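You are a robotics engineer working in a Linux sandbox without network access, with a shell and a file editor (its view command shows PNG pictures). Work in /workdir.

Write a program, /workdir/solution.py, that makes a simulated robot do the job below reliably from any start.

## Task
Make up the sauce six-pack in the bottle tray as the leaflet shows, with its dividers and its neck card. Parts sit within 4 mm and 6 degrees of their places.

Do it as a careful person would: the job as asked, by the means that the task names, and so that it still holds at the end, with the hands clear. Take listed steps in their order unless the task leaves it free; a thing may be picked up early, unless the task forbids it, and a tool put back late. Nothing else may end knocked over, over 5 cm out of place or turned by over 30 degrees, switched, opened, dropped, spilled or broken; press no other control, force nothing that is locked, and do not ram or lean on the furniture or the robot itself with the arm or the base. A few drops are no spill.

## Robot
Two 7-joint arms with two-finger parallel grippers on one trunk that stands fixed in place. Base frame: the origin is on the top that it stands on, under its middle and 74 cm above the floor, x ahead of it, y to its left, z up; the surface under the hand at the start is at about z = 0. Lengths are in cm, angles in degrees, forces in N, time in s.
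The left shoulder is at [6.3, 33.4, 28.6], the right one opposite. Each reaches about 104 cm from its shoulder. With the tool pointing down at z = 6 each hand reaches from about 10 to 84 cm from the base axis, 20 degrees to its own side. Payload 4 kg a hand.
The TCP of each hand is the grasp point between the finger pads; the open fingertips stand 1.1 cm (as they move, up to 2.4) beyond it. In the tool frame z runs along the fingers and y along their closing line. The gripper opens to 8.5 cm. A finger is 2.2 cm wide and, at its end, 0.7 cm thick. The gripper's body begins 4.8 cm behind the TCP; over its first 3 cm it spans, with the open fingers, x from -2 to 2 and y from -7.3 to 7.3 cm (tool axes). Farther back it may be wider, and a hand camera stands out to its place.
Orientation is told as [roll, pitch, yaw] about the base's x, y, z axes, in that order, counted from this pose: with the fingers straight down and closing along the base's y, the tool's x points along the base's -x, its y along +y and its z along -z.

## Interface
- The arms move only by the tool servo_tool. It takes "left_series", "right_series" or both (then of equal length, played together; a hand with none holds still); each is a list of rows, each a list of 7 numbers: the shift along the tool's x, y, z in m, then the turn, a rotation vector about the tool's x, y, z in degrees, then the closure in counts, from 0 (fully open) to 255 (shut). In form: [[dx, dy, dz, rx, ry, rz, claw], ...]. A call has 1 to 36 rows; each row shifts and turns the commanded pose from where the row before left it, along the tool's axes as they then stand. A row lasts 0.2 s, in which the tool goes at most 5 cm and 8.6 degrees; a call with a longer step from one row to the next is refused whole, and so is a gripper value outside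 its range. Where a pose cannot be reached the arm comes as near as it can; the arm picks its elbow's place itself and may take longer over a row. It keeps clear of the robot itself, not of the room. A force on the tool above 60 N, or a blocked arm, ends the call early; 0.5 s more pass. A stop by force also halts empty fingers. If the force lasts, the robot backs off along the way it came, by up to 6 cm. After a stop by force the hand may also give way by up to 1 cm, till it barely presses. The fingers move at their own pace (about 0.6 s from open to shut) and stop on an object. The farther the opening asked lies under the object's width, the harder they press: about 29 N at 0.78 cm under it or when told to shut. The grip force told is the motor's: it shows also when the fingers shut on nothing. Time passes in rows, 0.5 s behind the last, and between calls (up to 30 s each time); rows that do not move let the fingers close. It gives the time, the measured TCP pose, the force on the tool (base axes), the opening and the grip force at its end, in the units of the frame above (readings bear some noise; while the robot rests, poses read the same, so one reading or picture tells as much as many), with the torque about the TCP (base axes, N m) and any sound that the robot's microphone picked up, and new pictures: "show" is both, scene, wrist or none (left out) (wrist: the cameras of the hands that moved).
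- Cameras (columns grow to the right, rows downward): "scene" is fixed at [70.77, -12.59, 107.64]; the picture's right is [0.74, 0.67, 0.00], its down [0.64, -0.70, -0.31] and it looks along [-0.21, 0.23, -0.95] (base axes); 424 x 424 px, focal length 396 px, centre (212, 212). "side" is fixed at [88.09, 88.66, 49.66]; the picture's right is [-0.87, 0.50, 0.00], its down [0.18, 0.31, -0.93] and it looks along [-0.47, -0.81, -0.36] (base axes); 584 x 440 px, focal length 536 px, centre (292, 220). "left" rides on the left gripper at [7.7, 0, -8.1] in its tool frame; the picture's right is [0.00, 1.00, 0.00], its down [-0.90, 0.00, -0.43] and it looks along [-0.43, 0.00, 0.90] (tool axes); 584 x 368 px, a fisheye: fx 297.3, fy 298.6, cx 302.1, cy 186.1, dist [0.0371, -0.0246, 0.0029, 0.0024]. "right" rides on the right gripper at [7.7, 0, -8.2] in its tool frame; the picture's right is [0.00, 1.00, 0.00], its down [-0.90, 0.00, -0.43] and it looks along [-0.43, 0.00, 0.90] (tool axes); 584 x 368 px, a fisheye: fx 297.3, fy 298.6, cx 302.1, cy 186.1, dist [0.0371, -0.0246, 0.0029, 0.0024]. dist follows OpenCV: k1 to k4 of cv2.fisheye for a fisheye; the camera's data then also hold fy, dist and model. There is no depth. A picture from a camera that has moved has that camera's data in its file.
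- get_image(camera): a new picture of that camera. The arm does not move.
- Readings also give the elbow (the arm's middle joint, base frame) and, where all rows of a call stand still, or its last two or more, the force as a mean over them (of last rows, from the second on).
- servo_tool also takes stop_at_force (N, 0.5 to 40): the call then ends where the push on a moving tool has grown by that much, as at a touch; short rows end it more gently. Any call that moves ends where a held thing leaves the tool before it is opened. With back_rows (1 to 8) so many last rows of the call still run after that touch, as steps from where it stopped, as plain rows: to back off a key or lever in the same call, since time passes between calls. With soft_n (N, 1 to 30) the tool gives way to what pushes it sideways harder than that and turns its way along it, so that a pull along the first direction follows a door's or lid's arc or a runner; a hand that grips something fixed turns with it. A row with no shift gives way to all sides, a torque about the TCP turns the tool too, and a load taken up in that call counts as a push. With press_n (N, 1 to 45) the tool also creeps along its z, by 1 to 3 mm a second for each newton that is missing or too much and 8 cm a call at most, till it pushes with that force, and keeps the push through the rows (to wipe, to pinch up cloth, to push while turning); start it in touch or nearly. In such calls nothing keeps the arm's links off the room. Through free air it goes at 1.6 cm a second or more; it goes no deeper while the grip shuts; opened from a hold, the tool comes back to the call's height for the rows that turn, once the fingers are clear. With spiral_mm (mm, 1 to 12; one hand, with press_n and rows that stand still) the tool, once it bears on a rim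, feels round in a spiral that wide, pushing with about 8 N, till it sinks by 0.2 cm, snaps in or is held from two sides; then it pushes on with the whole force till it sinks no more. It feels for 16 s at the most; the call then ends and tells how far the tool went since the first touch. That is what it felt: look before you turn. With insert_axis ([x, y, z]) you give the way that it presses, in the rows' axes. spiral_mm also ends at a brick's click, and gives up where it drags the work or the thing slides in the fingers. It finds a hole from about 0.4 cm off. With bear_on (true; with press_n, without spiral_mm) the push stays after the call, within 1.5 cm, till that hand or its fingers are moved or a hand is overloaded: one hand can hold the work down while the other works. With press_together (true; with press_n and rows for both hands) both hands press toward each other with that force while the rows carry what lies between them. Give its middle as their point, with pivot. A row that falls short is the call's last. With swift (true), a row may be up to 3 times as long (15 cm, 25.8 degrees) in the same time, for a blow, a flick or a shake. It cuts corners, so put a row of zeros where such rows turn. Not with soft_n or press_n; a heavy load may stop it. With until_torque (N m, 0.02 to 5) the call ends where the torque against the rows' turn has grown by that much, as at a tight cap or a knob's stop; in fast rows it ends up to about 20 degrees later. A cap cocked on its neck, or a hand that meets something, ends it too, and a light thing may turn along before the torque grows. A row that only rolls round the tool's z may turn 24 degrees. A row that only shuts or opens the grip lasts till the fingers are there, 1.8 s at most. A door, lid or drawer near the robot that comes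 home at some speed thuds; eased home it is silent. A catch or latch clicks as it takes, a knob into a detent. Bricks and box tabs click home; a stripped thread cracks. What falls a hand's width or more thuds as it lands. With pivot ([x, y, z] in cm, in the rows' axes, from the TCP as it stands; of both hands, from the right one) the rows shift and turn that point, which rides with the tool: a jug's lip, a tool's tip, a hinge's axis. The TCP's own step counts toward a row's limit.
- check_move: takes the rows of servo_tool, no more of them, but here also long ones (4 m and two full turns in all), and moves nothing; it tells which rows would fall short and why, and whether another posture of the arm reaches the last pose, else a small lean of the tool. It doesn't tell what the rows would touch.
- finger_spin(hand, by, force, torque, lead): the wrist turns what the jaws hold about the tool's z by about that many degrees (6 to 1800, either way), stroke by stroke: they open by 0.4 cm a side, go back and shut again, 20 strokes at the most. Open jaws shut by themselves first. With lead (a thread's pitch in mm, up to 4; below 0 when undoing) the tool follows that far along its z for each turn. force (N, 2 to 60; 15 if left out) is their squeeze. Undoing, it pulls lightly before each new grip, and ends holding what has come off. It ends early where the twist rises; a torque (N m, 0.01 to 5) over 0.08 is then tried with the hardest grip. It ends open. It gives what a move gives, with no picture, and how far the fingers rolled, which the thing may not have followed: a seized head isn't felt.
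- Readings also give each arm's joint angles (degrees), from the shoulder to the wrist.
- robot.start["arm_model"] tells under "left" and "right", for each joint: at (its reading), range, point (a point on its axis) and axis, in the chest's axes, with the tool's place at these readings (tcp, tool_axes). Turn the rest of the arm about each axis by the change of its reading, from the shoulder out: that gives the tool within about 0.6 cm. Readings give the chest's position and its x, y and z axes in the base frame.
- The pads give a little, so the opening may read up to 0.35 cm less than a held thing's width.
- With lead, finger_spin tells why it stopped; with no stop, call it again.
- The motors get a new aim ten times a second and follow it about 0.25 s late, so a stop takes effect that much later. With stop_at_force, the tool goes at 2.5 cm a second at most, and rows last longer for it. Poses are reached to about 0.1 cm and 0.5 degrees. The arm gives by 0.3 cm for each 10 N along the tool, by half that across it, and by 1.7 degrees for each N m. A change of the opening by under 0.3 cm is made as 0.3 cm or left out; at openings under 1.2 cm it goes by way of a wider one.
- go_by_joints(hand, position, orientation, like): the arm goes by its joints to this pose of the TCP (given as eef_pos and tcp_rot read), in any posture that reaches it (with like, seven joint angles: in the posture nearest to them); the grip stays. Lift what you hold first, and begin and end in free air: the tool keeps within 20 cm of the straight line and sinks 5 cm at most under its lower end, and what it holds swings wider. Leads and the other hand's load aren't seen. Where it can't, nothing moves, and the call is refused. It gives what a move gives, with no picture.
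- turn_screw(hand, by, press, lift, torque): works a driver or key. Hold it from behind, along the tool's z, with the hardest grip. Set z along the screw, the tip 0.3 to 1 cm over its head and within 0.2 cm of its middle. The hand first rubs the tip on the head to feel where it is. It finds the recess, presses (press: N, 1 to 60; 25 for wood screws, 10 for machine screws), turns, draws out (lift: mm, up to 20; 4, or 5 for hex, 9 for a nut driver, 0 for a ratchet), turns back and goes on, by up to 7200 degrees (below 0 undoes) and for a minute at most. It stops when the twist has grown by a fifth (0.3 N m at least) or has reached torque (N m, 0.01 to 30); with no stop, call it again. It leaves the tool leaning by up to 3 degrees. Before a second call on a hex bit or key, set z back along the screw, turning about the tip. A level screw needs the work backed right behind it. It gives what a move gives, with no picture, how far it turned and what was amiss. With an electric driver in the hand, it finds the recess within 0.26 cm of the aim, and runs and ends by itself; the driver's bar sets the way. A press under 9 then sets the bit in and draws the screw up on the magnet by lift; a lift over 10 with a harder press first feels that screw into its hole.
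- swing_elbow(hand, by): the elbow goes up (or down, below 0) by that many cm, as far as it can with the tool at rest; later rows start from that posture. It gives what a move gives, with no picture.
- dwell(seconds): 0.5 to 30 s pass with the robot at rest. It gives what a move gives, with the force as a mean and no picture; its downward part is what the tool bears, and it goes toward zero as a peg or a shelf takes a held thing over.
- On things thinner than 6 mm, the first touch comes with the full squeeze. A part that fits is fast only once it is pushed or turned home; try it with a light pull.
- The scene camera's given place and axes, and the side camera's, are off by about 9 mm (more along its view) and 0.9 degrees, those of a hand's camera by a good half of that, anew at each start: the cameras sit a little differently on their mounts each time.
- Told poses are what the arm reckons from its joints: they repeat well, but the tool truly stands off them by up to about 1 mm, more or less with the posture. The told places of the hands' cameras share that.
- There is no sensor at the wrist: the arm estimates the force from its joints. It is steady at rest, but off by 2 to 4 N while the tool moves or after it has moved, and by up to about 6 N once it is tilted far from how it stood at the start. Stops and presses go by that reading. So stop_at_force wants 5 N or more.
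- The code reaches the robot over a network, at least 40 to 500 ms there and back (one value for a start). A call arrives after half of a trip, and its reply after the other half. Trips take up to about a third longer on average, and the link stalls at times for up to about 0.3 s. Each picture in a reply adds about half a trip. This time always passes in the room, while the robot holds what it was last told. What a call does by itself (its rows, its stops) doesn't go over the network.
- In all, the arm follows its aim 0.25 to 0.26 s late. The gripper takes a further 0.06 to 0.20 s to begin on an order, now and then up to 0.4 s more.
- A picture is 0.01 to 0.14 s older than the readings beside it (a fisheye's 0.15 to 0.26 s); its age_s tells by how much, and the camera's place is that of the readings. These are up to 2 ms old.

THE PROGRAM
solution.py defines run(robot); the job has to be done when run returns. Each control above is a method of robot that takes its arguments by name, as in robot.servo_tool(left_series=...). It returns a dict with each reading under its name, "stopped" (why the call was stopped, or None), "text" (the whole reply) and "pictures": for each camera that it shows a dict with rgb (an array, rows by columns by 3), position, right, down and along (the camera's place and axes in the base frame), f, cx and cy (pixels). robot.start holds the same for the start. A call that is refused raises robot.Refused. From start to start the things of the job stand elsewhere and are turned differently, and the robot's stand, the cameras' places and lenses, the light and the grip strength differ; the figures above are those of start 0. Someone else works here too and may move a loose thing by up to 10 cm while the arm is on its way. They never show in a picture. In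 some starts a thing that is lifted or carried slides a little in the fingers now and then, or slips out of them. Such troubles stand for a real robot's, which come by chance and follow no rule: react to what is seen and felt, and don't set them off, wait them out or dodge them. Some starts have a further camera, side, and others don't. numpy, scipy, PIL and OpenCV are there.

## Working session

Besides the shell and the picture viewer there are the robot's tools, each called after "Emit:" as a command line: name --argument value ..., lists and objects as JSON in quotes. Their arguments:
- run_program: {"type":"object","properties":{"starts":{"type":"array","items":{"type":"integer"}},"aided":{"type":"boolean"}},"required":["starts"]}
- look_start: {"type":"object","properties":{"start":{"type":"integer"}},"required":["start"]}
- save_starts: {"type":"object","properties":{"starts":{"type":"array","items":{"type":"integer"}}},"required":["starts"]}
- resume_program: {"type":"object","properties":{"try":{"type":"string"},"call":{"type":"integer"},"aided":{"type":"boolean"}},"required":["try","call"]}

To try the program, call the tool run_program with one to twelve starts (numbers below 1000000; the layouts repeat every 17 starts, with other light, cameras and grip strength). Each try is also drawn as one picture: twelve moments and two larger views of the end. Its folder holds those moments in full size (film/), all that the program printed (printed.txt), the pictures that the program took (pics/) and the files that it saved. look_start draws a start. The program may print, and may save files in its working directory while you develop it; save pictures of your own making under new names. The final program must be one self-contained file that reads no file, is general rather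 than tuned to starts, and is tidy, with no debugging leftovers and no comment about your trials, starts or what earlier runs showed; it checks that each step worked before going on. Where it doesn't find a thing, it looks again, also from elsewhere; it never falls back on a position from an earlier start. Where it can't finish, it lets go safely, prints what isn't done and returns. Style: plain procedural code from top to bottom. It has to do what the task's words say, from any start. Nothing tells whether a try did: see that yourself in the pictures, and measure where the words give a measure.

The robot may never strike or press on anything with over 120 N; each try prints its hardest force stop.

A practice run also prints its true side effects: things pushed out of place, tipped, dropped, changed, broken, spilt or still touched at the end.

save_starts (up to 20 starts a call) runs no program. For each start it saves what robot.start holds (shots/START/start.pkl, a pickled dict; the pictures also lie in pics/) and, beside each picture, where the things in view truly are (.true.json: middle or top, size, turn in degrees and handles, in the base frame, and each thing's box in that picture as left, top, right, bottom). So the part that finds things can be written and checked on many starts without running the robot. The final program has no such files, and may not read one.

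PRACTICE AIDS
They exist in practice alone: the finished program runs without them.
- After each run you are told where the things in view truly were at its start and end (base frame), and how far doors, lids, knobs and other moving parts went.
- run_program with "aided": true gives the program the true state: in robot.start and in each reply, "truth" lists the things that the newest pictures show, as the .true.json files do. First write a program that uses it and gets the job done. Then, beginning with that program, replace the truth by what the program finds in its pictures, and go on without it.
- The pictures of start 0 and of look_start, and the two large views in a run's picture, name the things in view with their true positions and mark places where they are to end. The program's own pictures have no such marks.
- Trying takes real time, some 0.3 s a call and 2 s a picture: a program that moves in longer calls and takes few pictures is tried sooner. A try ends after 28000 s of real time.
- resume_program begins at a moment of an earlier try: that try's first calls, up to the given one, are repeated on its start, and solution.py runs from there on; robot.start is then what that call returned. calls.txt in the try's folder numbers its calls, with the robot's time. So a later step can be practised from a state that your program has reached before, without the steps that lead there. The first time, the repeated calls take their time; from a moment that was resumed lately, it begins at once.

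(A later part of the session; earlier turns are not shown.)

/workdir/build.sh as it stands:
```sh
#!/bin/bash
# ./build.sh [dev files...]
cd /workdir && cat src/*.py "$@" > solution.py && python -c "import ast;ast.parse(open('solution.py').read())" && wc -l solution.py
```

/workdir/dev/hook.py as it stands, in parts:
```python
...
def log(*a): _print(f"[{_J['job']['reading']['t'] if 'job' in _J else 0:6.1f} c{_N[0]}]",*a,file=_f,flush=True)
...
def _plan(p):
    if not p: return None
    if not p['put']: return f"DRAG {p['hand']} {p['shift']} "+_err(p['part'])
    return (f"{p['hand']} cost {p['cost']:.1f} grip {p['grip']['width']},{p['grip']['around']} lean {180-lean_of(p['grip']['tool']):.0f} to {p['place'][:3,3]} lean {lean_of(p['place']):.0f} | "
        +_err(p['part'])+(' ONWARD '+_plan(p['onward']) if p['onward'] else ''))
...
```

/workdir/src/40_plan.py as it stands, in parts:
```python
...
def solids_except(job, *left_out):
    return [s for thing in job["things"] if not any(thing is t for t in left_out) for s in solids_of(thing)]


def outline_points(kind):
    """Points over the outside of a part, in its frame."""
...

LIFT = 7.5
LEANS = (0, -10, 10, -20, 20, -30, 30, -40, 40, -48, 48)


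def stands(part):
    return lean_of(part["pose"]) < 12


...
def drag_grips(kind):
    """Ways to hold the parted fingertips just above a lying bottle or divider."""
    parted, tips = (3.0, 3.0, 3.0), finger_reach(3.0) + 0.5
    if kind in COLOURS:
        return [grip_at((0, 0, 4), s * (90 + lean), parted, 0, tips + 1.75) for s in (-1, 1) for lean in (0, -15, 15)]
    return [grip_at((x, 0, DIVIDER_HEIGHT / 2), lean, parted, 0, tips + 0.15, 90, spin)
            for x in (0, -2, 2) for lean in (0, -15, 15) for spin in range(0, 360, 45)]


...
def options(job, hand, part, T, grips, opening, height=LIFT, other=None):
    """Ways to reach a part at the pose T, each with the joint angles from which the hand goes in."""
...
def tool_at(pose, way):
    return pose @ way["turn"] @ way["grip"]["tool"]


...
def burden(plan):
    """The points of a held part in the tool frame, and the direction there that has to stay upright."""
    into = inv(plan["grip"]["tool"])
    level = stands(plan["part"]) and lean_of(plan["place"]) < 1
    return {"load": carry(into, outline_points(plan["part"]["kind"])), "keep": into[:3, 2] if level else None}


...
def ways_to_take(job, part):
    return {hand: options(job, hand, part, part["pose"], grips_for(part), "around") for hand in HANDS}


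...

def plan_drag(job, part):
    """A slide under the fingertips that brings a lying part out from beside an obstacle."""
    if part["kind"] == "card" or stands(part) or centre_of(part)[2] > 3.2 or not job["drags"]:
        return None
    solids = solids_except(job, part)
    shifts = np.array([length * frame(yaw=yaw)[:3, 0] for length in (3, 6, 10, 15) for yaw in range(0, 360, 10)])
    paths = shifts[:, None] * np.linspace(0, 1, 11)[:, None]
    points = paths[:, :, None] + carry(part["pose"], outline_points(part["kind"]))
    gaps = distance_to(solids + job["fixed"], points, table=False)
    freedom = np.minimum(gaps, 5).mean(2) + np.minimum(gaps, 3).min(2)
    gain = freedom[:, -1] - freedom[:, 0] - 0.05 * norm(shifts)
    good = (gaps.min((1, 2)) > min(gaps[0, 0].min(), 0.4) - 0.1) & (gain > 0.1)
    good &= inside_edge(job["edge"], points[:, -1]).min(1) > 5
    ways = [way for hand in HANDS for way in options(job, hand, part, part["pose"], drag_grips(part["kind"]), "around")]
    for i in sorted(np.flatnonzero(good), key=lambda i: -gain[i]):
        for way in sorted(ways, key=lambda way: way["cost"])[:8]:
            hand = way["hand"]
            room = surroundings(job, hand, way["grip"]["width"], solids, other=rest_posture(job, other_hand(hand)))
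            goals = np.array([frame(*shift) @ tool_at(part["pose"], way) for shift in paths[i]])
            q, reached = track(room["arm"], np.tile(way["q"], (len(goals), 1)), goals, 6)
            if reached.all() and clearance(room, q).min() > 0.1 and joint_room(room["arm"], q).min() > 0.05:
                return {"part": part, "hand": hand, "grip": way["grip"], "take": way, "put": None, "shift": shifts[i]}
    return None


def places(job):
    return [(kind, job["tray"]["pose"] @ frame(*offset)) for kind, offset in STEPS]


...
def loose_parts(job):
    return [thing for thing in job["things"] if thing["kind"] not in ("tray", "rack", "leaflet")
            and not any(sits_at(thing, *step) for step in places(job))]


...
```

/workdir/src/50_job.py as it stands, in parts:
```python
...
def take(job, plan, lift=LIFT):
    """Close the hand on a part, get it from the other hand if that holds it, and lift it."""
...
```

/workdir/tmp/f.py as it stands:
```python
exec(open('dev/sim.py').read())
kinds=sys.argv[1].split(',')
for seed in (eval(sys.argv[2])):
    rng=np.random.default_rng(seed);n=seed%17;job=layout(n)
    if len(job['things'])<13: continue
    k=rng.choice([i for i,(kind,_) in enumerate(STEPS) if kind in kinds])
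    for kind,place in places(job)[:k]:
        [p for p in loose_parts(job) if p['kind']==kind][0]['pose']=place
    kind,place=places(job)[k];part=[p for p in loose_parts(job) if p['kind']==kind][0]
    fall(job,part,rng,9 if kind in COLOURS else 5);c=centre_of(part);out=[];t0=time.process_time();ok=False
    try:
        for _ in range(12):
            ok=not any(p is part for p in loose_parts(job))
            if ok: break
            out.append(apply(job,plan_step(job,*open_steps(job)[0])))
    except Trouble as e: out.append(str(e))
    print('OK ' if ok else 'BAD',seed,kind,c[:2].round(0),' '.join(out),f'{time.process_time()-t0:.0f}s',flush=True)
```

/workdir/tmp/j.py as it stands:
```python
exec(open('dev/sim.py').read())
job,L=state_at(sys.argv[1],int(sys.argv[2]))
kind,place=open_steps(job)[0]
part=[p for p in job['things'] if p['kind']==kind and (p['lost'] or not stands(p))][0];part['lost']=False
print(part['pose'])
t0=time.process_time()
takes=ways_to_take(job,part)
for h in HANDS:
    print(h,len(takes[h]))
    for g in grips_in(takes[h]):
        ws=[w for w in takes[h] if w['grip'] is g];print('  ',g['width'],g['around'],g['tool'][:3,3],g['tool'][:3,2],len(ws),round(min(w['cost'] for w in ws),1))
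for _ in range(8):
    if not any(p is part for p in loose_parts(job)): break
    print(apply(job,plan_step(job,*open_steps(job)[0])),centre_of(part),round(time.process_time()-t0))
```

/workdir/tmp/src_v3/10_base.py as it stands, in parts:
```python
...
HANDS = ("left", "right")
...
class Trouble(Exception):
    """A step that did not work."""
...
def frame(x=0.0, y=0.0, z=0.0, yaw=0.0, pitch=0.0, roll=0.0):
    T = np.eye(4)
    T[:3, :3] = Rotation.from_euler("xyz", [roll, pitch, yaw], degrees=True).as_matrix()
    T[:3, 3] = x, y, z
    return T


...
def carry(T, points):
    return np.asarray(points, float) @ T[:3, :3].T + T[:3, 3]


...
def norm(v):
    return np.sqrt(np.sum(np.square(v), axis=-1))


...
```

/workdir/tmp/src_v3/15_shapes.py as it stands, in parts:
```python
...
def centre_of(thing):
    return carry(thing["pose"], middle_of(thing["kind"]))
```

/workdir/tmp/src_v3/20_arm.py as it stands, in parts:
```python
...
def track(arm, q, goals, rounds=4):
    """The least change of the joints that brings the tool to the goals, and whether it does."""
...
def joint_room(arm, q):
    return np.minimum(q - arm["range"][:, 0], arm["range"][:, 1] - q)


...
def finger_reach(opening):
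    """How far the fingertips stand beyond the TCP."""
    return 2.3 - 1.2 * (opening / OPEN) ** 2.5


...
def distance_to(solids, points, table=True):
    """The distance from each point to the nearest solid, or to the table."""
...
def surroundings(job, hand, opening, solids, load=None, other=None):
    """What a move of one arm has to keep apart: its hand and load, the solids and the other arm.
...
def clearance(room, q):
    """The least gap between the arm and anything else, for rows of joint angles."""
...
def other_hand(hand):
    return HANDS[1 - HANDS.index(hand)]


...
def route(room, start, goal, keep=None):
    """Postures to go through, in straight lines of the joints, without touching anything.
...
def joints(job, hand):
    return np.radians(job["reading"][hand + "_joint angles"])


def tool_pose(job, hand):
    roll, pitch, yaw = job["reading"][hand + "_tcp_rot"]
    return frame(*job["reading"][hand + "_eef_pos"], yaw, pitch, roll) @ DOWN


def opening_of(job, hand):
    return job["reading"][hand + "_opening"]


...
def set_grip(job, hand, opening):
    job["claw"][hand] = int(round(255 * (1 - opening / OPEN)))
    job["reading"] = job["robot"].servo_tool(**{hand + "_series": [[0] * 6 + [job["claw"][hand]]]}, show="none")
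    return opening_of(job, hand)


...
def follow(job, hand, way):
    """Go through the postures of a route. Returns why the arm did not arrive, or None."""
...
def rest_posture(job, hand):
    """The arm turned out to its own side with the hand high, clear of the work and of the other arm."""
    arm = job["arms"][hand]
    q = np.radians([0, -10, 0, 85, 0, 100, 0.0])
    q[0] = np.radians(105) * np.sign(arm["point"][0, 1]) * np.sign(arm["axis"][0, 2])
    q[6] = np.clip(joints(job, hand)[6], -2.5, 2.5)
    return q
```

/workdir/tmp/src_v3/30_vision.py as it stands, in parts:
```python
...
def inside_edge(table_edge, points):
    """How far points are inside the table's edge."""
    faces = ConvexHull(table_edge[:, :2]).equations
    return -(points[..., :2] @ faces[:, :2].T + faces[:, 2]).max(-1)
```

View /workdir/tmp/m.png

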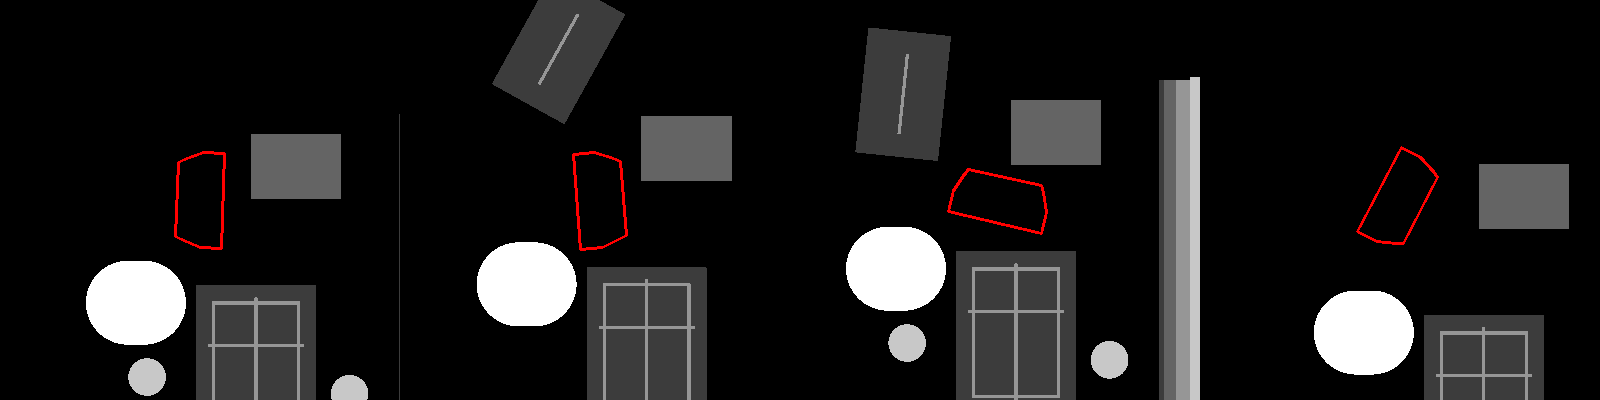

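```bash
cd /workdir && python - <<'EOF'
p='/workdir/src/40_plan.py';s=open(p).read()
a=s.index('def plan_drag(');b=s.index('def places(job):')
s=s[:a]+'''def drags_for(job, part):
    """The slides over the table that a hand can give a lying part, by how much room it gains with them."""
    solids = solids_except(job, part)
    shifts = np.array([length * frame(yaw=yaw)[:3, 0] for length in (3, 6, 10, 16) for yaw in range(0, 360, 10)])
    paths = shifts[:, None] * np.linspace(0, 1, 11)[:, None]
    points = paths[:, :, None] + carry(part["pose"], outline_points(part["kind"]))
    gaps = distance_to(solids + job["fixed"], points, table=False)
    freedom = np.minimum(gaps, 5).mean(2) + np.minimum(gaps, 3).min(2)
    gains = freedom[:, -1] - freedom[:, 0] - 0.05 * norm(shifts)
    good = gaps.min((1, 2)) > min(gaps[0, 0].min(), 0.4) - 0.1
    good &= inside_edge(job["edge"], points[:, -1]).min(1) > 4
    plans = {}
    for hand in HANDS:
        ways = options(job, hand, part, part["pose"], drag_grips(part["kind"]), "around")
        room = surroundings(job, hand, PARTED, solids, other=rest_posture(job, other_hand(hand)))
        for i in np.flatnonzero(good) if ways else []:
            q, goals = np.array([way["q"] for way in ways]), np.array([tool_at(part["pose"], way) for way in ways])
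            cost = np.array([way["cost"] for way in ways])
            for shift in paths[i, ::2]:
                q, reached = track(room["arm"], q, frame(*shift) @ goals)
                cost[~reached | (clearance(room, q) < 0.1) | (joint_room(room["arm"], q).min(1) < 0.05)] = np.inf
            if cost.min() < plans.get(i, {"cost": np.inf})["cost"]:
                plans[i] = {"part": part, "hand": hand, "grip": ways[cost.argmin()]["grip"], "cost": cost.min(),
                            "take": ways[cost.argmin()], "put": None, "shift": shifts[i], "gain": gains[i]}
    return sorted(plans.values(), key=lambda plan: -plan["gain"])


def plan_drag(job, part):
    """A slide under the fingertips that brings a lying part to where it can be gripped, or at least into the open."""
    if part["kind"] == "card" or stands(part) or centre_of(part)[2] > 3.2 or not job["drags"]:
        return None
    plans, pose = drags_for(job, part), part["pose"]
    for plan in plans[:60]:
        part["pose"] = frame(*plan["shift"]) @ pose
        takes = sum(ways_to_take(job, part).values(), [])
        part["pose"] = pose
        if sum(way["cost"] + way["grip"]["cost"] < 10 for way in takes) > 3:
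            return plan
    return plans[0] if plans and plans[0]["gain"] > 0.1 else None


'''+s[b:]
def rep(a,b):
    global s
    assert s.count(a)==1,(s.count(a),a)
    s=s.replace(a,b)
rep('''    parted, tips = (3.0, 3.0, 3.0), finger_reach(3.0) + 0.5
''','''    parted, tips = (PARTED,) * 3, finger_reach(PARTED) + 0.5
''')
rep('''LIFT = 7.5
''','''LIFT = 7.5
PARTED = 3.0
''')
rep('''        ways = options(job, hand, part, part["pose"], drag_grips(part["kind"]), "around")
''','''        ways = options(job, hand, part, part["pose"], drag_grips(part["kind"]), "around")
        ways = sorted(ways, key=lambda way: way["cost"])[:20]
''')
open(p,'w').write(s)
EOF
(OMP_NUM_THREADS=1 python tmp/f.py long,short '[109,111,123,131,134,135,138]' > tmp/f1.txt 2>&1 &  OMP_NUM_THREADS=1 python tmp/f.py long,short '[143,146,147,152,154,165,166,170,175]' > tmp/f2.txt 2>&1; wait); cat tmp/f1.txt tmp/f2.txt;OMP_NUM_THREADS=1 python tmp/j.py 013_start109 502 2>&1 | tail -3
```

```text
OK  109 short [15. 46.] lDRAG[1. 6.] l16(5.8,7.2)>r10(0.3,2.6) 7s
OK  111 short [46. 42.] lDRAG[-10.  12.] l12(5.8,7.2)>r10(0.3,2.6) 11s
OK  123 long [23. -4.] lDRAG[ 3. -1.] l14(5.8,6.4)>r8(0.3,2.6) 2s
BAD 131 short [14. 43.] l4(0.3,2.6) no arm can bring the short divider to its place 2s
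OK  134 short [27. 42.] rDRAG[ 2. -2.] l12(5.8,7.2)>r10(0.3,2.6) 8s
OK  135 short [23. 39.] rDRAG[6. 0.] l12(5.8,7.2)>r10(0.3,2.6) 5s
OK  138 short [18. 41.] rDRAG[16. -3.] l12(5.8,7.2)>r10(0.3,2.6) 3s
OK  143 short [15. 41.] rDRAG[16. -3.] l13(5.8,7.2)>r9(0.3,2.6) 4s
OK  146 short [27. 41.] lDRAG[ 3. -1.] l12(5.8,7.2)>r10(0.3,2.6) 5s
OK  147 long [26. 16.] rDRAG[-8.  6.] r13(5.8,7.2)>l9(0.3,2.6) 2s
OK  152 short [24. 39.] lDRAG[3. 1.] l13(5.8,7.2)>r10(0.3,2.6) 4s
OK  154 long [30.  3.] rDRAG[ 12. -10.] l11(5.8,7.2)>r8(0.3,2.6) 3s
OK  165 short [14. 46.] lDRAG[-1.  3.] lDRAG[5. 9.] l13(5.8,7.2)>r10(0.3,2.6) 12s
OK  166 short [ 16. -26.] lDRAG[3. 1.] l12(5.8,7.2)>r9(0.3,2.6) 1s
OK  170 short [35. -9.] rDRAG[ 6. -2.] l11(5.8,7.2)>r9(0.3,2.6) 2s
OK  175 short [23. 58.] lDRAG[2. 6.] l12(5.8,7.2)>r10(0.3,2.6) 6s
lDRAG[-3.  0.] [32.63 31.77  2.3 ] 15
l11(4.6,7.0)^ [50.    0.    6.45] 26
l2(2.6,5.0) [22.7  19.68  6.75] 27
```

```bash
cd /workdir && cat > dev/inject.py <<'EOF'


# ================================================================ practice only: let go on the way
_P={'long':.7,'short':.6,'card':.7,'green':.3,'red':.3,'yellow':.35}
_R={}
def _rng(job):
    if 'r' not in _R: _R['r']=np.random.default_rng(int(np.asarray(job['robot'].start['pictures']['scene']['rgb']).sum())+_N[0])
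    return _R['r']
_transfer=transfer
def transfer(job,plan):
    rng=_rng(job);part,hand=plan['part'],plan['hand']
    if job['held'] or part.get('tested') or rng.random()>_P[part['kind']]:
        part['tested']=True
        return _transfer(job,plan)
    part['tested']=True
    take(job,plan)
    share=0 if rng.random()<.25 else rng.uniform(0,1.05)
    if share:
        held=burden(plan);room=surroundings(job,hand,opening_of(job,hand),solids_except(job,part),held['load'])
        way=[joints(job,hand)]+route(room,joints(job,hand),plan['put']['q'],held['keep'])
        x=min(share,.999)*(len(way)-1);i=int(x)
        follow(job,hand,way[1:i+1]+[way[i]+(x-i)*(way[i+1]-way[i])])
    log('INJECT',part['kind'],round(share,2),tool_pose(job,hand)[:3,3])
    set_grip(job,hand,plan['grip']['width']+.8);set_grip(job,hand,0)
    raise Trouble(f'INJECT {_N[0]}')
_plan_step=plan_step
def plan_step(job,kind,place):
    for part in loose_parts(job):
        if part['kind']==kind and not stands(part) and not part.get('dragged'):
            part['dragged']=True
            p=plan_drag(job,part) if _rng(job).random()<.5 else None
            if p:
                job['drags']+=1;log('TEST',_plan(p));return p
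    return _plan_step(job,kind,place)
EOF
./build.sh dev/hook.py dev/inject.py
```

```text
2066 solution.py
```

Emit:
run_program --starts '[200,201,202,203,204,205,206,207,208,209,210,211]' --aided true

```text
start 200: the program did not end by itself; ended at 213 s after 76 calls; force stops 0; side effects: none; picture: runs/016_start200/film.png
truly, at the start (base frame, cm): long divider middle [7.8, -14.9, 3.5], turned 45.0 degrees; short divider middle [13.4, -20.5, 3.5], turned 45.0 degrees; short divider middle [10.6, -17.7, 3.5], turned 45.0 degrees; red sauce bottle middle [44.6, 9.4, 6.5], turned -114.0 degrees; red sauce bottle middle [60.6, 8.0, 6.5], turned 27.0 degrees; green sauce bottle middle [53.7, 2.2, 6.5], turned -159.0 degrees; green sauce bottle middle [40.4, -16.3, 6.5], turned -85.0 degrees; yellow sauce bottle middle [51.1, -11.1, 6.5], turned 1.0 degrees; yellow sauce bottle middle [61.9, 21.4, 6.5], turned -145.0 degrees; neck card middle [27.0, -32.5, 3.2], turned -130.0 degrees; six-pack leaflet middle [19.5, 19.5, 13.3], turned 45.0 degrees; bottle tray middle [31.8, -3.5, 2.6], turned 45.0 degrees
truly, at the end (base frame, cm): long divider middle [30.8, -7.5, 3.7], turned 47.0 degrees; short divider middle [13.4, -20.5, 3.5], turned 45.0 degrees; short divider middle [10.6, -17.7, 3.5], turned 45.0 degrees; red sauce bottle middle [44.6, 9.4, 6.5], turned -114.0 degrees; red sauce bottle middle [60.6, 8.0, 6.5], turned 27.0 degrees; green sauce bottle middle [53.7, 2.2, 6.5], turned -159.0 degrees; green sauce bottle middle [40.4, -16.3, 6.5], turned -85.0 degrees; yellow sauce bottle middle [51.1, -11.1, 6.5], turned 1.0 degrees; yellow sauce bottle middle [61.9, 21.4, 6.5], turned -145.0 degrees; neck card middle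 [27.0, -32.5, 3.2], turned -130.0 degrees; bottle tray middle [31.8, -3.6, 2.6], turned 45.0 degrees; six-pack leaflet middle [19.5, 19.5, 13.3], turned 45.0 degrees
Trouble: the left arm did not arrive (stopped (left hand): the held thing left the tool; the commanded pose is now the measured one).

start 201: the simulator could not run this start; take another

start 202: the program did not end by itself; ended at 384 s after 110 calls; force stops 0; side effects: none; picture: runs/016_start202/film.png
truly, at the start (base frame, cm): long divider middle [29.0, 50.0, 3.5], turned -90.0 degrees; short divider middle [21.0, 50.0, 3.5], turned -90.0 degrees; short divider middle [25.0, 50.0, 3.5], turned -90.0 degrees; red sauce bottle middle [17.3, -1.0, 6.5], turned 74.0 degrees; red sauce bottle middle [20.3, 8.8, 6.5], turned -90.0 degrees; green sauce bottle middle [27.3, 7.3, 6.5], turned 88.0 degrees; green sauce bottle middle [8.8, 14.3, 6.5], turned 78.0 degrees; yellow sauce bottle middle [35.1, 0.0, 6.5], turned -32.0 degrees; yellow sauce bottle middle [20.4, -9.9, 6.5], turned 20.0 degrees; neck card middle [8.7, 47.9, 3.2], turned 96.0 degrees; six-pack leaflet middle [46.9, 32.8, 13.3], turned -94.0 degrees; bottle tray middle [20.0, 25.0, 2.6], turned -90.0 degrees
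truly, at the end (base frame, cm): long divider middle [27.9, 42.0, 1.7], turned -136.0 degrees; short divider middle [21.0, 50.0, 3.5], turned -90.0 degrees; short divider middle [25.0, 50.0, 3.5], turned -90.0 degrees; red sauce bottle middle [17.3, -1.0, 6.5], turned 74.0 degrees; red sauce bottle middle [20.3, 8.8, 6.5], turned -90.0 degrees; green sauce bottle middle [27.3, 7.3, 6.5], turned 88.0 degrees; green sauce bottle middle [8.8, 14.3, 6.5], turned 78.0 degrees; yellow sauce bottle middle [35.1, 0.0, 6.5], turned -32.0 degrees; yellow sauce bottle middle [20.4, -9.9, 6.5], turned 20.0 degrees; neck card middle [8.7, 47.9, 3.2], turned 96.0 degrees; six-pack leaflet middle [46.9, 32.8, 13.3], turned -94.0 degrees; bottle tray middle [20.0, 25.0, 2.6], turned -90.0 degrees
Trouble: INJECT 55.

start 203: the program ran to its end; ended at 991 s after 319 calls; force stops 0; side effects: sauce red1 on the floor; picture: runs/016_start203/film.png
truly, at the start (base frame, cm): long divider middle [29.0, 50.0, 3.5], turned -90.0 degrees; short divider middle [21.0, 50.0, 3.5], turned -90.0 degrees; short divider middle [25.0, 50.0, 3.5], turned -90.0 degrees; red sauce bottle middle [34.5, 2.0, 6.5], turned -74.0 degrees; red sauce bottle middle [16.3, 7.9, 6.5], turned -44.0 degrees; green sauce bottle middle [21.3, -14.9, 6.5], turned 36.0 degrees; green sauce bottle middle [27.0, 2.0, 6.5], turned 104.0 degrees; yellow sauce bottle middle [31.6, 20.7, 6.5], turned -118.0 degrees; yellow sauce bottle middle [22.0, -6.3, 6.5], turned -95.0 degrees; neck card middle [9.6, 49.7, 3.2], turned -77.0 degrees; six-pack leaflet middle [49.1, 30.9, 13.3], turned -84.0 degrees; bottle tray middle [20.0, 25.0, 2.6], turned -90.0 degrees
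truly, at the end (base frame, cm): long divider middle [19.9, 25.2, 3.2], turned 90.0 degrees; short divider middle [19.9, 27.8, 3.2], turned -180.0 degrees; short divider middle [19.9, 22.5, 3.2], turned -180.0 degrees; red sauce bottle middle [17.4, 30.3, 6.7], turned -69.0 degrees; red sauce bottle middle [68.8, -46.5, -67.5], turned 177.0 degrees; green sauce bottle middle [22.7, 25.0, 6.7], turned 36.0 degrees; green sauce bottle middle [17.4, 25.0, 6.7], turned 71.0 degrees; yellow sauce bottle middle [31.6, 20.7, 6.5], turned -118.0 degrees; yellow sauce bottle middle [22.0, -6.3, 6.5], turned -95.0 degrees; neck card middle [9.6, 49.7, 3.2], turned -77.0 degrees
Trouble: INJECT 94.
Trouble: INJECT 217.
Trouble: the red bottle is not to be found.
Trouble: the red bottle is not to be found.
Trouble: the red bottle is not to be found.
Not in place: red bottle, yellow bottle, yellow bottle, neck card.
t 990.9 calls 319 cpu 158

start 204: the program ran to its end; ended at 1549 s after 571 calls; force stops 0; side effects: none; picture: runs/016_start204/film.png
truly, at the start (base frame, cm): long divider middle [31.0, -20.0, 3.5], turned 90.0 degrees; short divider middle [39.0, -20.0, 3.5], turned 90.0 degrees; short divider middle [35.0, -20.0, 3.5], turned 90.0 degrees; red sauce bottle middle [41.4, 20.8, 6.5], turned -20.0 degrees; red sauce bottle middle [58.2, 26.0, 6.5], turned -12.0 degrees; green sauce bottle middle [26.8, 43.4, 6.5], turned -167.0 degrees; green sauce bottle middle [33.4, 29.6, 6.5], turned 26.0 degrees; yellow sauce bottle middle [56.0, -2.1, 6.5], turned 148.0 degrees; yellow sauce bottle middle [48.3, 37.5, 6.5], turned -34.0 degrees; neck card middle [52.5, -20.0, 3.2], turned -161.0 degrees; six-pack leaflet middle [18.2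, 1.0, 13.3], turned 92.0 degrees; bottle tray middle [40.0, 5.0, 2.6], turned 90.0 degrees
truly, at the end (base frame, cm): long divider middle [40.1, 4.8, 3.2], turned 90.0 degrees; short divider middle [40.0, 2.2, 3.2], turned 180.0 degrees; short divider middle [40.0, 7.5, 3.2], turned -180.0 degrees; red sauce bottle middle [37.4, 10.2, 6.7], turned 71.0 degrees; red sauce bottle middle [42.6, -0.5, 6.7], turned -35.0 degrees; green sauce bottle middle [37.4, 4.9, 6.7], turned 133.0 degrees; green sauce bottle middle [42.8, 5.0, 6.7], turned 78.0 degrees; yellow sauce bottle middle [37.3, -0.5, 6.7], turned 112.0 degrees; yellow sauce bottle middle [42.7, 10.3, 6.7], turned 32.0 degrees; neck card middle [40.1, 5.0, 12.6], turned -90.0 degrees
Trouble: INJECT 52.
Trouble: INJECT 102.
Trouble: INJECT 153.
Trouble: the left arm did not arrive (refused: it found no way there; nothing moved).
Trouble: INJECT 254.
Trouble: INJECT 362.
Trouble: INJECT 457.
Trouble: INJECT 548.
The six-pack is made up.
t 1549.1 calls 571 cpu 221

start 205: the program ran to its end; ended at 1286 s after 402 calls; force stops 0; side effects: sauce short1 is still touched; picture: runs/016_start205/film.png
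truly, at the start (base frame, cm): long divider middle [21.9, -0.7, 3.5], turned 45.0 degrees; short divider middle [27.6, -6.4, 3.5], turned 45.0 degrees; short divider middle [24.7, -3.5, 3.5], turned 45.0 degrees; red sauce bottle middle [63.6, 48.1, 6.5], turned -82.0 degrees; red sauce bottle middle [52.7, 1.5, 6.5], turned -107.0 degrees; green sauce bottle middle [53.1, 29.5, 6.5], turned 155.0 degrees; green sauce bottle middle [62.0, 18.8, 6.5], turned -171.0 degrees; yellow sauce bottle middle [69.4, 9.1, 6.5], turned -23.0 degrees; yellow sauce bottle middle [71.3, 21.3, 6.5], turned -3.0 degrees; neck card middle [34.5, -15.8, 3.2], turned 132.0 degrees; six-pack leaflet middle [23.0, 24.2, 13.3], turned 41.0 degrees; bottle tray middle [46.0, 10.6, 2.6], turned 45.0 degrees
truly, at the end (base frame, cm): long divider middle [45.9, 10.5, 3.2], turned 45.0 degrees; short divider middle [27.8, -6.5, 3.5], turned 45.0 degrees; short divider middle [0.3, 61.5, 45.4], turned 134.0 degrees; red sauce bottle middle [63.6, 48.1, 6.5], turned -82.0 degrees; red sauce bottle middle [52.7, 1.5, 6.5], turned -107.0 degrees; green sauce bottle middle [53.1, 29.5, 6.5], turned 155.0 degrees; green sauce bottle middle [62.0, 18.8, 6.5], turned -171.0 degrees; yellow sauce bottle middle [69.4, 9.1, 6.5], turned -23.0 degrees; yellow sauce bottle middle [71.3, 21.3, 6.5], turned -3.0 degrees; neck card middle [34.5, -15.8, 3.2], turned 132.0 degrees
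Trouble: INJECT 74.
Trouble: the short divider is not in the hand.
Trouble: the short divider is not in the hand.
Trouble: the short divider is not in the hand.
Trouble: the short divider is not in the hand.
Trouble: the short divider is not in the hand.
Trouble: the short divider is not in the hand.
Trouble: the short divider is not in the hand.
Trouble: the left arm finds no free way.
Trouble: the left arm finds no free way.
Trouble: the left arm finds no free way.
Not in place: short divider, short divider, green bottle, green bottle, red bottle, red bottle, yellow bottle, yellow bottle, neck card.
t 1286.1 calls 402 cpu 490

start 206: the program ran to its end; ended at 2584 s after 1099 calls; force stops 0; side effects: none; picture: runs/016_start206/film.png
truly, at the start (base frame, cm): long divider middle [29.0, 50.0, 3.5], turned -90.0 degrees; short divider middle [21.0, 50.0, 3.5], turned -90.0 degrees; short divider middle [25.0, 50.0, 3.5], turned -90.0 degrees; red sauce bottle middle [10.3, 20.7, 6.5], turned -161.0 degrees; red sauce bottle middle [11.2, 13.1, 6.5], turned -94.0 degrees; green sauce bottle middle [4.2, -16.7, 6.5], turned -152.0 degrees; green sauce bottle middle [25.0, -6.8, 6.5], turned 123.0 degrees; yellow sauce bottle middle [35.9, 27.1, 6.5], turned 62.0 degrees; yellow sauce bottle middle [29.4, 9.4, 6.5], turned 43.0 degrees; neck card middle [6.9, 48.5, 3.2], turned -99.0 degrees; six-pack leaflet middle [51.2, 20.9, 13.3], turned -92.0 degrees; bottle tray middle [20.0, 25.0, 2.6], turned -90.0 degrees
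truly, at the end (base frame, cm): long divider middle [20.1, 24.9, 3.2], turned 90.0 degrees; short divider middle [20.1, 27.6, 3.2], turned 180.0 degrees; short divider middle [20.1, 22.3, 3.2], turned 180.0 degrees; red sauce bottle middle [17.5, 30.2, 6.7], turned 170.0 degrees; red sauce bottle middle [22.8, 19.6, 6.7], turned -118.0 degrees; green sauce bottle middle [23.0, 24.7, 6.7], turned 27.0 degrees; green sauce bottle middle [17.5, 25.0, 6.7], turned -147.0 degrees; yellow sauce bottle middle [22.5, 30.2, 6.7], turned 5.0 degrees; yellow sauce bottle middle [17.6, 19.6, 6.7], turned 69.0 degrees; neck card middle [20.1, 24.8, 12.7], turned 90.0 degrees
Trouble: INJECT 57.
Trouble: INJECT 145.
Trouble: INJECT 195.
Trouble: the green bottle is not in the hand.
Trouble: INJECT 359.
Trouble: the yellow bottle does not go down into its place.
Trouble: INJECT 645.
Trouble: the neck card does not go down into its place.
Trouble: the neck card does not go down into its place.
Trouble: the neck card does not go down into its place.
Trouble: the neck card does not go down into its place.
Trouble: the neck card does not go down into its place.
Trouble: the neck card does not go down into its place.
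Trouble: the neck card does not go down into its place.
Trouble: the left arm did not arrive (stopped (left hand): the held thing left the tool; the commanded pose is now the measured one).
The six-pack is made up.
t 2583.5 calls 1099 cpu 229

start 207: the program ran to its end; ended at 1244 s after 410 calls; force stops 0; side effects: none; picture: runs/016_start207/film.png
truly, at the start (base frame, cm): long divider middle [31.0, -20.0, 3.5], turned 90.0 degrees; short divider middle [39.0, -20.0, 3.5], turned 90.0 degrees; short divider middle [35.0, -20.0, 3.5], turned 90.0 degrees; red sauce bottle middle [44.1, 36.5, 6.5], turned -125.0 degrees; red sauce bottle middle [20.1, 29.4, 6.5], turned 93.0 degrees; green sauce bottle middle [50.7, 46.9, 6.5], turned -145.0 degrees; green sauce bottle middle [50.1, 11.7, 6.5], turned -155.0 degrees; yellow sauce bottle middle [34.9, 45.9, 6.5], turned -117.0 degrees; yellow sauce bottle middle [35.8, 20.9, 6.5], turned 126.0 degrees; neck card middle [49.9, -14.0, 3.2], turned -47.0 degrees; bottle tray middle [40.0, 5.0, 2.6], turned 90.0 degrees; six-pack leaflet middle [17.1, -2.6, 13.3], turned 94.0 degrees
truly, at the end (base frame, cm): long divider middle [40.0, 5.0, 3.2], turned 90.0 degrees; short divider middle [40.0, 2.4, 3.2], turned 180.0 degrees; short divider middle [40.0, 7.7, 3.2], turned -180.0 degrees; red sauce bottle middle [37.3, 10.3, 6.7], turned -132.0 degrees; red sauce bottle middle [42.6, -0.3, 6.7], turned -2.0 degrees; green sauce bottle middle [42.6, 5.1, 6.7], turned -115.0 degrees; green sauce bottle middle [37.4, 5.1, 6.7], turned 179.0 degrees; yellow sauce bottle middle [42.6, 10.3, 6.7], turned -127.0 degrees; yellow sauce bottle middle [37.4, -0.3, 6.7], turned 95.0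 degrees; neck card middle [40.0, 5.0, 12.5], turned -90.0 degrees
Trouble: INJECT 73.
Trouble: INJECT 180.
Trouble: INJECT 347.
Trouble: the neck card is not in the hand.
The six-pack is made up.
t 1244.1 calls 410 cpu 160

start 208: the program did not end by itself; ended at 191 s after 73 calls; force stops 0; side effects: none; picture: runs/016_start208/film.png
truly, at the start (base frame, cm): long divider middle [14.8, -7.8, 3.5], turned 45.0 degrees; short divider middle [20.5, -13.4, 3.5], turned 45.0 degrees; short divider middle [17.7, -10.6, 3.5], turned 45.0 degrees; red sauce bottle middle [51.5, 8.6, 6.5], turned 81.0 degrees; red sauce bottle middle [57.2, 34.9, 6.5], turned 108.0 degrees; green sauce bottle middle [58.3, 13.4, 6.5], turned -37.0 degrees; green sauce bottle middle [52.7, 45.5, 6.5], turned -90.0 degrees; yellow sauce bottle middle [49.5, -9.9, 6.5], turned -36.0 degrees; yellow sauce bottle middle [76.1, 15.0, 6.5], turned -109.0 degrees; neck card middle [29.4, -20.0, 3.2], turned 145.0 degrees; six-pack leaflet middle [24.0, 24.8, 13.3], turned 45.0 degrees; bottle tray middle [38.9, 3.5, 2.6], turned 45.0 degrees
truly, at the end (base frame, cm): long divider middle [27.5, 0.8, 3.7], turned 45.0 degrees; short divider middle [20.5, -13.4, 3.5], turned 45.0 degrees; short divider middle [17.7, -10.6, 3.5], turned 45.0 degrees; red sauce bottle middle [51.5, 8.6, 6.5], turned 81.0 degrees; red sauce bottle middle [57.2, 34.9, 6.5], turned 108.0 degrees; green sauce bottle middle [58.3, 13.4, 6.5], turned -37.0 degrees; green sauce bottle middle [52.7, 45.5, 6.5], turned -90.0 degrees; yellow sauce bottle middle [49.5, -9.9, 6.5], turned -36.0 degrees; yellow sauce bottle middle [76.1, 15.0, 6.5], turned -109.0 degrees; neck card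 middle [29.4, -20.0, 3.2], turned 145.0 degrees; bottle tray middle [38.9, 3.5, 2.6], turned 45.0 degrees; six-pack leaflet middle [24.0, 24.8, 13.3], turned 45.0 degrees
Trouble: INJECT 53.

start 209: the program ran to its end; ended at 1776 s after 664 calls; force stops 0; side effects: none; picture: runs/016_start209/film.png
truly, at the start (base frame, cm): long divider middle [29.0, 50.0, 3.5], turned -90.0 degrees; short divider middle [21.0, 50.0, 3.5], turned -90.0 degrees; short divider middle [25.0, 50.0, 3.5], turned -90.0 degrees; red sauce bottle middle [41.0, -4.1, 6.5], turned -131.0 degrees; red sauce bottle middle [25.2, -16.4, 6.5], turned -119.0 degrees; green sauce bottle middle [10.7, 11.4, 6.5], turned 173.0 degrees; green sauce bottle middle [7.9, 21.9, 6.5], turned -137.0 degrees; yellow sauce bottle middle [25.2, -8.0, 6.5], turned -39.0 degrees; yellow sauce bottle middle [27.7, 3.9, 6.5], turned -168.0 degrees; neck card middle [6.0, 46.9, 3.2], turned -13.0 degrees; six-pack leaflet middle [47.2, 37.0, 13.3], turned -76.0 degrees; bottle tray middle [20.0, 25.0, 2.6], turned -90.0 degrees
truly, at the end (base frame, cm): long divider middle [20.0, 25.0, 3.2], turned 91.0 degrees; short divider middle [19.9, 27.7, 3.2], turned 0.0 degrees; short divider middle [20.0, 22.4, 3.2], turned -180.0 degrees; red sauce bottle middle [17.4, 30.4, 6.7], turned -97.0 degrees; red sauce bottle middle [22.6, 19.6, 6.7], turned -69.0 degrees; green sauce bottle middle [17.3, 25.0, 6.7], turned 145.0 degrees; green sauce bottle middle [22.6, 25.1, 6.7], turned -116.0 degrees; yellow sauce bottle middle [22.7, 30.3, 6.7], turned 20.0 degrees; yellow sauce bottle middle [17.4, 19.6, 6.7], turned -137.0 degrees; neck card middle [20.0, 25.0, 12.5],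 turned 90.0 degrees
Trouble: the short divider is not in the hand.
Trouble: the short divider is not in the hand.
Trouble: the short divider is not in the hand.
Trouble: the short divider is not in the hand.
Trouble: INJECT 261.
Trouble: the left arm did not arrive (refused: it found no way there; nothing moved).
Trouble: the left arm did not arrive (refused: it found no way there; nothing moved).
Trouble: the short divider is not in the hand.
The six-pack is made up.
t 1775.6 calls 664 cpu 275

start 210: the simulator could not run this start; take another

start 211: the program ran to its end; ended at 1154 s after 491 calls; force stops 0; side effects: none; picture: runs/016_start211/film.png
truly, at the start (base frame, cm): long divider middle [29.0, 50.0, 3.5], turned -90.0 degrees; short divider middle [21.0, 50.0, 3.5], turned -90.0 degrees; short divider middle [25.0, 50.0, 3.5], turned -90.0 degrees; red sauce bottle middle [5.7, 11.7, 6.5], turned 135.0 degrees; red sauce bottle middle [31.7, 21.6, 6.5], turned 45.0 degrees; green sauce bottle middle [15.4, -18.1, 6.5], turned -172.0 degrees; green sauce bottle middle [6.4, 23.7, 6.5], turned 54.0 degrees; yellow sauce bottle middle [32.7, 6.2, 6.5], turned 60.0 degrees; yellow sauce bottle middle [23.1, 5.8, 6.5], turned -71.0 degrees; neck card middle [5.9, 54.8, 3.2], turned 84.0 degrees; six-pack leaflet middle [47.7, 34.9, 13.3], turned -90.0 degrees; bottle tray middle [20.0, 25.0, 2.6], turned -90.0 degrees
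truly, at the end (base frame, cm): long divider middle [19.9, 25.2, 3.2], turned 90.0 degrees; short divider middle [19.9, 27.7, 3.2], turned 180.0 degrees; short divider middle [20.0, 22.5, 3.2], turned -180.0 degrees; red sauce bottle middle [22.7, 19.8, 6.7], turned 130.0 degrees; red sauce bottle middle [17.3, 30.4, 6.7], turned 40.0 degrees; green sauce bottle middle [17.3, 25.2, 6.7], turned 156.0 degrees; green sauce bottle middle [22.6, 25.2, 6.7], turned 111.0 degrees; yellow sauce bottle middle [17.3, 19.8, 6.7], turned 101.0 degrees; yellow sauce bottle middle [22.7, 30.6, 6.7], turned -76.0 degrees; neck card middle [20.0, 25.1, 12.6], turned -90.0 degrees
Trouble: INJECT 54.
Trouble: INJECT 147.
Trouble: INJECT 272.
Trouble: INJECT 378.
The six-pack is made up.
t 1153.8 calls 491 cpu 186
```

```bash
cd /workdir; for s in 200 202 208; do echo "## $s"; ls runs/016_start$s; tail -n 8 runs/016_start$s/log.txt | cut -c1-220; tail -n 3 runs/016_start$s/calls.txt | cut -c1-200; cat runs/016_start$s/printed.txt | tail -n 5; done
```

```text
## 200
calls.txt
film
film.png
log.txt
pics
printed.txt
solution.py
[ 177.3 c71]     fitted [24, 25, 26, 27, 28, 29] long at [28.74 -8.16  0.15] yaw 41.9 lean 90 err [-2.06 -0.66 -3.55] dyaw -5.1 tilt 91 122 0.33
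[ 177.3 c71]     fitted [24, 25, 26, 27, 28, 29] long at [30.12 -8.25  4.  ] yaw -132.5 lean 89 err [-0.68 -0.75  0.3 ] dyaw 0.5 tilt 91 642 0.77
[ 177.3 c71]     fitted [24, 25, 26, 27, 28, 29] long at [30.12 -8.25  4.01] yaw -132.5 lean 89 err [-0.68 -0.75  0.31] dyaw 0.5 tilt 91 641 0.77
[ 177.3 c71]     fitted [24, 25, 26, 27, 28, 29] long at [30.12 -8.25  4.  ] yaw -132.5 lean 89 err [-0.68 -0.75  0.3 ] dyaw 0.5 tilt 91 642 0.77
[ 177.3 c71] locate -> (True, [24, 25, 26, 27, 28, 29]) (2.1s)
[ 177.3 c71] find_again -> long at [30.75 -7.57  3.7 ] yaw -132.8 lean 91 err [-0.05 -0.07  0.  ] dyaw 0.2 tilt 91 (5.0s)
[ 177.3 c71] plan_step ======== long
[ 177.3 c71] plan_step -> left cost 11.7 grip 5.8,7.4 lean 90 to [40.  0. 20.] lean 45 | long at [30.75 -7.57  3.7 ] yaw -132.8 lean 91 err [-0.05 -0.07  0.  ] dyaw 0.2 tilt 91 ONWARD right cost 7.9 grip 0.3,2.6 lean 0 t
74 199.2 s get_image
75 201.2 s get_image
76 212.8 s get_image
Trouble: the left arm did not arrive (stopped (left hand): the held thing left the tool; the commanded pose is now the measured one).
## 202
calls.txt
film
film.png
log.txt
pics
printed.txt
solution.py
[ 246.2 c97]     fitted [34, 35, 36, 37, 38, 39] long at [28.45 42.34  2.18] yaw -136.0 lean 99 err [0.55 0.34 0.48] dyaw -0.0 tilt 86 686 0.74
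[ 246.2 c97]     fitted [34, 35, 36, 37, 38, 39] long at [28.44 42.33  2.21] yaw 43.7 lean 100 err [0.54 0.33 0.51] dyaw -0.3 tilt 86 669 0.74
[ 246.2 c97] locate -> (True, [34, 35, 36, 37, 38, 39]) (2.7s)
[ 246.2 c97] find_again -> long at [27.76 41.71  2.22] yaw -136.2 lean 84 err [-0.14 -0.29  0.52] dyaw -0.2 tilt 86 (6.0s)
[ 246.2 c97] plan_step ======== long
[ 246.2 c97] plan_step -> left cost 12.8 grip 5.8,7.2 lean 90 to [50.  0. 13.] lean 45 | long at [27.76 41.71  2.22] yaw -136.2 lean 84 err [-0.14 -0.29  0.52] dyaw -0.2 tilt 86 ONWARD right cost 7.3 grip 0.3,2.6 lean 0 
[ 366.7 c109]     fitted [40, 43] long at [27.89 41.97  1.98] yaw -136.4 lean 87 err [-0.01 -0.03  0.28] dyaw -0.4 tilt 86 519 0.94
[ 366.7 c109] approach -> (True, 'long at [27.89 41.97  1.98] yaw -136.4 lean 87 err [-0.01 -0.03  0.28] dyaw -0.4 tilt 86') (13.3s)
108 334.5 s get_image
109 366.7 s go_by_joints
110 383.7 s servo_tool
Trouble: INJECT 55.
## 208
calls.txt
film
film.png
log.txt
pics
printed.txt
solution.py
[ 169.8 c68]     fitted [24, 25, 26, 27, 28, 29] long at [23.65 -2.98  0.15] yaw -135.1 lean 90 err [-3.85 -3.78 -3.55] dyaw -0.1 tilt 0 169 0.32
[ 169.8 c68]     fitted [24, 25, 26, 27, 28, 29] long at [26.81  0.16  3.72] yaw 44.9 lean 179 err [-0.69 -0.64  0.02] dyaw -0.1 tilt 0 572 0.78
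[ 169.8 c68]     fitted [24, 25, 26, 27, 28, 29] long at [27.05  0.4   3.7 ] yaw 44.9 lean 179 err [-0.45 -0.4   0.  ] dyaw -0.1 tilt 0 550 0.75
[ 169.8 c68]     fitted [24, 25, 26, 27, 28, 29] long at [26.8   0.18  3.68] yaw -134.9 lean 179 err [-0.7  -0.62 -0.02] dyaw 0.1 tilt 0 565 0.79
[ 169.8 c68] locate -> (True, [24, 25, 26, 27, 28, 29]) (2.8s)
[ 169.8 c68] find_again -> long at [27.43  0.85  3.62] yaw -134.7 lean 0 err [-0.07  0.05 -0.08] dyaw 0.3 tilt 0 (37.9s)
[ 169.8 c68] plan_step ======== long
[ 169.8 c68] plan_step -> right cost 1.6 grip 0.3,2.6 lean 0 to [38.89  3.44  0.3 ] lean 0 | long at [27.43  0.85  3.62] yaw -134.7 lean 0 err [-0.07  0.05 -0.08] dyaw 0.3 tilt 0 (0.4s)
71 188.8 s get_image
72 189.6 s get_image
73 190.3 s get_image
Trouble: INJECT 53.
```

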